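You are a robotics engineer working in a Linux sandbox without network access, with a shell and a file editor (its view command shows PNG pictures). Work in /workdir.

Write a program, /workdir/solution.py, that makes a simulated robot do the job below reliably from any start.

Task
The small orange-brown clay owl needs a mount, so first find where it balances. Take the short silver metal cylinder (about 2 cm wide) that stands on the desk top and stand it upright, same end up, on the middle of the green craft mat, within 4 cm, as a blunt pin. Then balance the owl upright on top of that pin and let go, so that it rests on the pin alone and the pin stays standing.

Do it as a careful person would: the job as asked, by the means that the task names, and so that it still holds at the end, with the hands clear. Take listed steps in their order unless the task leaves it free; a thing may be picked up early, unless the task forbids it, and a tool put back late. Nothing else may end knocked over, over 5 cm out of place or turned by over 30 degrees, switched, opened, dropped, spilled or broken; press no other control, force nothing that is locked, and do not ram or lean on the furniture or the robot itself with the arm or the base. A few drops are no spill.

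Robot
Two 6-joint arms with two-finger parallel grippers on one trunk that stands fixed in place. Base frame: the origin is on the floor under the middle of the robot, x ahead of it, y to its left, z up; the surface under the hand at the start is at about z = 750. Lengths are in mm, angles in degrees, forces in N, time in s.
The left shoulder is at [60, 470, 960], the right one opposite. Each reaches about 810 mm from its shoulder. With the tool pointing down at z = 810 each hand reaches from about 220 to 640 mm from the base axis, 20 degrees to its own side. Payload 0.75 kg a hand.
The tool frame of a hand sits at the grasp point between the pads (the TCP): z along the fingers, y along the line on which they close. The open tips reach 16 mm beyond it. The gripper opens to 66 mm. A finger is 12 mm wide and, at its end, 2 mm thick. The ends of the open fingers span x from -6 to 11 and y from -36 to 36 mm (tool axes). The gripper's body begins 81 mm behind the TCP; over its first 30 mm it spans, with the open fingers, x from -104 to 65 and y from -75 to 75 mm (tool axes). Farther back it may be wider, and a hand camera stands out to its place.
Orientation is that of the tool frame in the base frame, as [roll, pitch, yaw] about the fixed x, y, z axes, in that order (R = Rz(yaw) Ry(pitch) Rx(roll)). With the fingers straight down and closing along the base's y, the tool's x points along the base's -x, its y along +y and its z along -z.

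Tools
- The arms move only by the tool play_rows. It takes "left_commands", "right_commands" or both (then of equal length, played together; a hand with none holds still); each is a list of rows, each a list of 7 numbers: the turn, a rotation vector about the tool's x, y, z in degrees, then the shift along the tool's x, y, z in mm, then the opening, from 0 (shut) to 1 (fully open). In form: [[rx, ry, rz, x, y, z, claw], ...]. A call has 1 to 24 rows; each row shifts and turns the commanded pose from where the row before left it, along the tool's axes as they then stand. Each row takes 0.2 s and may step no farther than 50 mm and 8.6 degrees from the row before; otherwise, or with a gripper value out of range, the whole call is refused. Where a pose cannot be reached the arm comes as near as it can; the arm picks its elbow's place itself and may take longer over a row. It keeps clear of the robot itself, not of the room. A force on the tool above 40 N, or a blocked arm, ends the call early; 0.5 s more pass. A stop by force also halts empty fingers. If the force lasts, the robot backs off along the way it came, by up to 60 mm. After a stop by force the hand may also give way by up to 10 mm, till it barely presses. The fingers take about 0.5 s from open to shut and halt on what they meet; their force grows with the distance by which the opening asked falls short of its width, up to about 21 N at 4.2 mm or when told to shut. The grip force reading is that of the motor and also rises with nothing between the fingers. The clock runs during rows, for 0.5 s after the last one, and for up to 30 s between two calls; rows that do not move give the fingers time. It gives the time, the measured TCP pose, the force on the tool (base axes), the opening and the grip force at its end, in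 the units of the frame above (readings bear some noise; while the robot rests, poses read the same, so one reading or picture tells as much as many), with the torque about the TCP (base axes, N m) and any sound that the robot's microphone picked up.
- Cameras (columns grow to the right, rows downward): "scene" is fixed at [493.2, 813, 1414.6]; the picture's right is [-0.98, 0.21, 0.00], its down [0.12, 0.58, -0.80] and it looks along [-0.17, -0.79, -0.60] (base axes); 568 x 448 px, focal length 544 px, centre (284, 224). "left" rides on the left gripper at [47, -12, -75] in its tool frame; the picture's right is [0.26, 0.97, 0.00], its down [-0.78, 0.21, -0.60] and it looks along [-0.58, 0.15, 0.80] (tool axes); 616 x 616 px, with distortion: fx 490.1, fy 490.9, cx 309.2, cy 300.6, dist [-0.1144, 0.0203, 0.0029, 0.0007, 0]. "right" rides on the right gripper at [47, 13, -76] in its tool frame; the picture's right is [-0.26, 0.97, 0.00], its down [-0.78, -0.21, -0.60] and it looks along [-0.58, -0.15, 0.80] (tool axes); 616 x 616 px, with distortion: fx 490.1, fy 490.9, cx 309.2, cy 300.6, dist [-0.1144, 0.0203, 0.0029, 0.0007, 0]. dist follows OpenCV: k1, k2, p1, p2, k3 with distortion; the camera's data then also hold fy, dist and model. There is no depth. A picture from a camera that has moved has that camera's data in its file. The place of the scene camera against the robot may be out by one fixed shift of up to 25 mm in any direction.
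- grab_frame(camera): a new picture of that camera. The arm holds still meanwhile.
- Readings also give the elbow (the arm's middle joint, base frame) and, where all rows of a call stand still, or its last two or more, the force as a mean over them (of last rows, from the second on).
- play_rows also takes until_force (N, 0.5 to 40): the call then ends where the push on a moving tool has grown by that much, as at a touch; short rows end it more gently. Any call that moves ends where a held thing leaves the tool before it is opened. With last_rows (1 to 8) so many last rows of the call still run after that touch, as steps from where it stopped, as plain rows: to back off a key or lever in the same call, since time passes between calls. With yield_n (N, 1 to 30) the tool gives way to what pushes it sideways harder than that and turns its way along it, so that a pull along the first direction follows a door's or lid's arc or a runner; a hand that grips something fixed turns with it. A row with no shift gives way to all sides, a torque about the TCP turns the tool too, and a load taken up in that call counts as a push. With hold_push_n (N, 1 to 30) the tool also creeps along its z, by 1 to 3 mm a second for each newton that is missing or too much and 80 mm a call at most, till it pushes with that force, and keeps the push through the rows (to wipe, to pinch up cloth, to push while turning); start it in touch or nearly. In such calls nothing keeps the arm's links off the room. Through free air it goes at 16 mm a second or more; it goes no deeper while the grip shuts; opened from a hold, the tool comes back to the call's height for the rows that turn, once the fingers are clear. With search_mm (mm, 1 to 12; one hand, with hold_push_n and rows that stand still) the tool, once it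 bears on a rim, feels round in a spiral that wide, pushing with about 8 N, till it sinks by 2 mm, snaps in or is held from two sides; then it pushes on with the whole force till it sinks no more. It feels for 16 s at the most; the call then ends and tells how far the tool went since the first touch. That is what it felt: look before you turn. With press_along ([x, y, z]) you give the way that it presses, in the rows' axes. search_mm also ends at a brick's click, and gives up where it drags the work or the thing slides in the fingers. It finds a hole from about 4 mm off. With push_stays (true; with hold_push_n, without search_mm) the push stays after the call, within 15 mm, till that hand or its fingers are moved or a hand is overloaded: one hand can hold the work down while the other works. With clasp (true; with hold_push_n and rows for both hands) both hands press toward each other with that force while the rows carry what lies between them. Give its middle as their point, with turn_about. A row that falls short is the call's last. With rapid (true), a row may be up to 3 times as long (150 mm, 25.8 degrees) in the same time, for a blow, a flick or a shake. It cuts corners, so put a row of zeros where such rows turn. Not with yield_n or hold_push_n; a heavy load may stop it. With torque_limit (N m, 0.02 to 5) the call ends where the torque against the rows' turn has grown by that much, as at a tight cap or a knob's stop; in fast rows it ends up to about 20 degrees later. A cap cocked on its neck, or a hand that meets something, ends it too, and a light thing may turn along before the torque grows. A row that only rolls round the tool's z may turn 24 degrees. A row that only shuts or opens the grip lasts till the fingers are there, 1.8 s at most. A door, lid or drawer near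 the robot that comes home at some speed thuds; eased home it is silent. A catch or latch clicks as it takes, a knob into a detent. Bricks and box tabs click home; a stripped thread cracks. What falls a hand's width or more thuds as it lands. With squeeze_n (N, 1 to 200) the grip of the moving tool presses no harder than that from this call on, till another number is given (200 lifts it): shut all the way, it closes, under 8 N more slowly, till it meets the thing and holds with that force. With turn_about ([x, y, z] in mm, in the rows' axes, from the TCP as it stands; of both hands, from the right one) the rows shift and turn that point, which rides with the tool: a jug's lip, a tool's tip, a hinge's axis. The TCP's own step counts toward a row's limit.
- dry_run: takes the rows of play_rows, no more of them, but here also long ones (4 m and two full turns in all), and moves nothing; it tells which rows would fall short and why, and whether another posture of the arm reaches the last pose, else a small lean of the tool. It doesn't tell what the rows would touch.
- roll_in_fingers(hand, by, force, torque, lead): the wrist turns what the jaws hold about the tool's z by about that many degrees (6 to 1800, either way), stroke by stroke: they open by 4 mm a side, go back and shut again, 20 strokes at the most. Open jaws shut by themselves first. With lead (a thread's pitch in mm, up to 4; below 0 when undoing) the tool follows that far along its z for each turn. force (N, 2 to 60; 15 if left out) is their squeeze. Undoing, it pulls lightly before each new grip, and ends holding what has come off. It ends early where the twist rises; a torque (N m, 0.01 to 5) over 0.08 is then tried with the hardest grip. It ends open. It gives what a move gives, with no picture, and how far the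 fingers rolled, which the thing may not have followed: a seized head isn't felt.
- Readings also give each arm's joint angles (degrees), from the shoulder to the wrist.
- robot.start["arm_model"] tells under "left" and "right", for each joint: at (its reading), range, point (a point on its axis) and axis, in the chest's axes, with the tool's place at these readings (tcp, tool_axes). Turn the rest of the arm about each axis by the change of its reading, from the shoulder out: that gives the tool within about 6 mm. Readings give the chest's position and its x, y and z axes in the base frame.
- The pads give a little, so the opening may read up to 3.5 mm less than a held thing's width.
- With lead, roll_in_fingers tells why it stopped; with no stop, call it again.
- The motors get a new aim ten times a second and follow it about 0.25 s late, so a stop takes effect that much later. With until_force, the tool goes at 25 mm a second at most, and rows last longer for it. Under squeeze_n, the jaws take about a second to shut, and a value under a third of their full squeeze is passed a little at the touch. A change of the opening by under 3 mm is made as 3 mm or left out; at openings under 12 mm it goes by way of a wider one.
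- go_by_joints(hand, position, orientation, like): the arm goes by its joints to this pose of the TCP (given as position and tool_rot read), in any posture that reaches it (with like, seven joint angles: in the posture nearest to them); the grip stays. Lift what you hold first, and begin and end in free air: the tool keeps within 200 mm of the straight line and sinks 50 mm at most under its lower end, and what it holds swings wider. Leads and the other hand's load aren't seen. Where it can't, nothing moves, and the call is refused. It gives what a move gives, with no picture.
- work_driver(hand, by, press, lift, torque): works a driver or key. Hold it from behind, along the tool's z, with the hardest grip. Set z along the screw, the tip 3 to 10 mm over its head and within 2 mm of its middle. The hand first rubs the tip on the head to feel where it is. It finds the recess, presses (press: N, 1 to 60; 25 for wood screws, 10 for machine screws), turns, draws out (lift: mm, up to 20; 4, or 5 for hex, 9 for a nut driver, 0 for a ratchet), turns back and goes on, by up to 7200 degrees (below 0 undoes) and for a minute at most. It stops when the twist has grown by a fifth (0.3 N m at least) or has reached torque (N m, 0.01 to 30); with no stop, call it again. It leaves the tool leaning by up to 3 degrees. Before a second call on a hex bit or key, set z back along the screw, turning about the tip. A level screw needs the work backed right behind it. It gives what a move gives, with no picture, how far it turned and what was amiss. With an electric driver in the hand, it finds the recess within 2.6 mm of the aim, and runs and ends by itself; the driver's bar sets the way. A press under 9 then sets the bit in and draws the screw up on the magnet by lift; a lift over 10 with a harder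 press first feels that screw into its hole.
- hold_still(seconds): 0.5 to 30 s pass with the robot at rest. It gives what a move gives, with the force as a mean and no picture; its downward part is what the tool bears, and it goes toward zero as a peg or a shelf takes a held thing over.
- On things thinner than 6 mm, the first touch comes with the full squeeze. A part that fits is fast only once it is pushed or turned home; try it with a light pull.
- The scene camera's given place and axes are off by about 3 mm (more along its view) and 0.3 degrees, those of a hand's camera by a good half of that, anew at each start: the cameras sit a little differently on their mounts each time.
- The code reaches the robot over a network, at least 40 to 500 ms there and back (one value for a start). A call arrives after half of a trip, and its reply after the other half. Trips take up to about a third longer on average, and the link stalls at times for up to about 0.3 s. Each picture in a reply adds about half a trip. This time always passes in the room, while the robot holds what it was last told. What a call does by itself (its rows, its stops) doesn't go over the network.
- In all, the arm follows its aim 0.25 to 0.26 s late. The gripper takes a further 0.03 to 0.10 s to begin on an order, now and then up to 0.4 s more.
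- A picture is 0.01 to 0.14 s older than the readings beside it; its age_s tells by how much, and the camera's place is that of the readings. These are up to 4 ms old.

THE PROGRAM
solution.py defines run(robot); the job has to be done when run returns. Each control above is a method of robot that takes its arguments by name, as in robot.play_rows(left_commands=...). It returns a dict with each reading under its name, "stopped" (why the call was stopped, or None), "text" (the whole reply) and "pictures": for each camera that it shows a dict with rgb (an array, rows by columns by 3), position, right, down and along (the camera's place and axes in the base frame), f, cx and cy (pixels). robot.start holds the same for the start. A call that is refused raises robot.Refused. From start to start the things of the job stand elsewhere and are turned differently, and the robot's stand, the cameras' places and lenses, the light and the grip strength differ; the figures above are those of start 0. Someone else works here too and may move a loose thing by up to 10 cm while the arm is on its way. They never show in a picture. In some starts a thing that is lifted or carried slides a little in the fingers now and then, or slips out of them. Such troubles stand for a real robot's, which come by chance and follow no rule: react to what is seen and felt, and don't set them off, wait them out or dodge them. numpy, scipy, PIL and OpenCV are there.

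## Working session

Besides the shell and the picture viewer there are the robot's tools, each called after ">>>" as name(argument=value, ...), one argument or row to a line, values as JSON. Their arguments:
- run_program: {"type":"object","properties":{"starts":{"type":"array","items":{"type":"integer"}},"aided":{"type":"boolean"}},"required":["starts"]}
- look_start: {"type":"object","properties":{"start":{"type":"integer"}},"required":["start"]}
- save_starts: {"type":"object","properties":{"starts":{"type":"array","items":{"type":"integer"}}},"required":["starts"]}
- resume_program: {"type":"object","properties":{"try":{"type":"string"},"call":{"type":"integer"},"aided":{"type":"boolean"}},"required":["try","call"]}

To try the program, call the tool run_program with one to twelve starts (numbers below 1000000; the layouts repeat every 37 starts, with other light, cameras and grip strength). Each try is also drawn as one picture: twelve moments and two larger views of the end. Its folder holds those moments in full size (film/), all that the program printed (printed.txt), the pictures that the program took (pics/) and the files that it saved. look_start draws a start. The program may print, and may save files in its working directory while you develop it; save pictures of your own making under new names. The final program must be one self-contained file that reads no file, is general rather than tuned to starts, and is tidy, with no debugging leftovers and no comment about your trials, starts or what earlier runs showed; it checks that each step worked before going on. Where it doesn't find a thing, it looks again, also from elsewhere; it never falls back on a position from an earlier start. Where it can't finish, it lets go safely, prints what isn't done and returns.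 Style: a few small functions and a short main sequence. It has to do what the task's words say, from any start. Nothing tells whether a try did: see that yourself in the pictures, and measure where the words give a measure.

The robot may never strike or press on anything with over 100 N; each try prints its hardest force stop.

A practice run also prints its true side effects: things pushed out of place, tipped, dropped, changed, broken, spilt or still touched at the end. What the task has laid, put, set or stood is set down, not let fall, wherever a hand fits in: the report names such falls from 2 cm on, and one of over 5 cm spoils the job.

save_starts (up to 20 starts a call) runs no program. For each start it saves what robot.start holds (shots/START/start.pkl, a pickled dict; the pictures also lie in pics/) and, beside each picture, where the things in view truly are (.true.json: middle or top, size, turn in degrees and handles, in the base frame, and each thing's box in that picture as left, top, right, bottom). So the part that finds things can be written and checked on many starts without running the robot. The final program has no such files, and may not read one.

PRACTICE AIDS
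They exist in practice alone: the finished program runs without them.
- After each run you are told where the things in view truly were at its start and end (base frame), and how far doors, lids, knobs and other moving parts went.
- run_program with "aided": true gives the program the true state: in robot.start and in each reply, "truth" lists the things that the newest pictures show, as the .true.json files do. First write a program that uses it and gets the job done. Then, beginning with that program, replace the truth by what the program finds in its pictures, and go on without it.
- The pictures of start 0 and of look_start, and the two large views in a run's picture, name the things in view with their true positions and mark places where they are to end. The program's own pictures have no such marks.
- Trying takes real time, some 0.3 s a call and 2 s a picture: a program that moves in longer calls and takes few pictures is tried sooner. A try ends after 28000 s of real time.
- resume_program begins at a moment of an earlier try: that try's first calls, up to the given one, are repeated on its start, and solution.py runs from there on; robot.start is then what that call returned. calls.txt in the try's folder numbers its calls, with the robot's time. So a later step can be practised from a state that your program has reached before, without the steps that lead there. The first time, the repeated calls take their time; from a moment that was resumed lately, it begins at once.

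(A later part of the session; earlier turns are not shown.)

View /workdir/view/m.png

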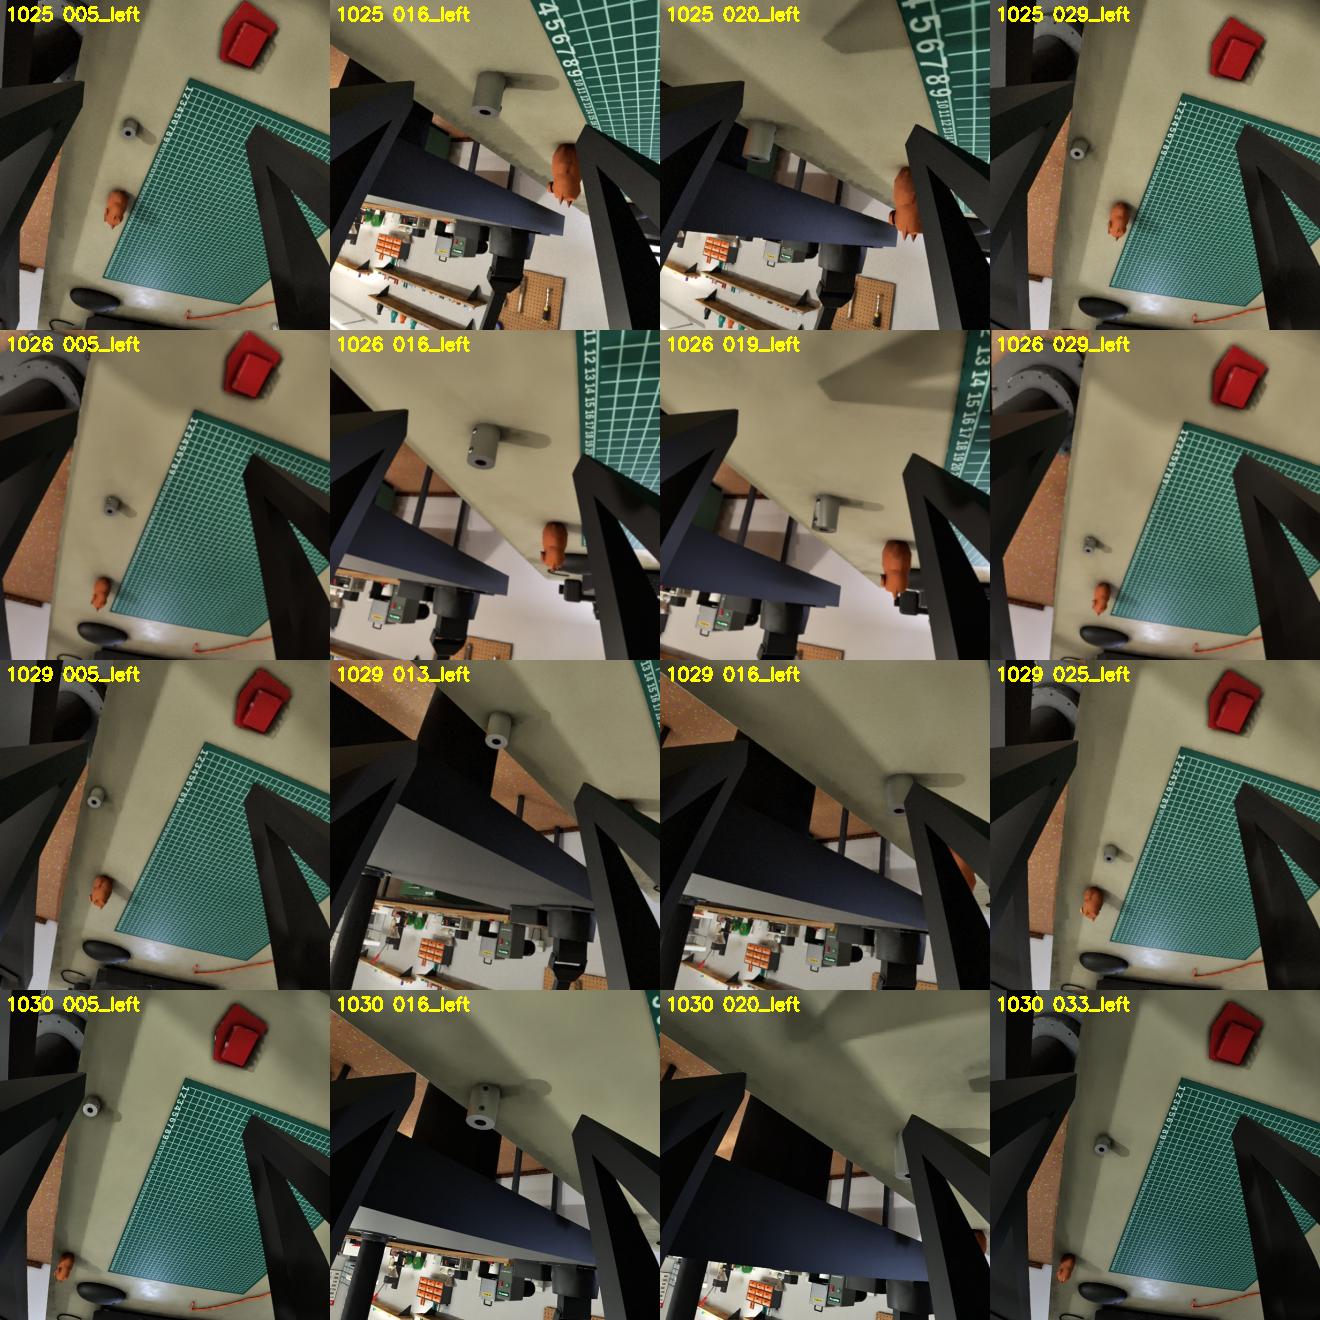

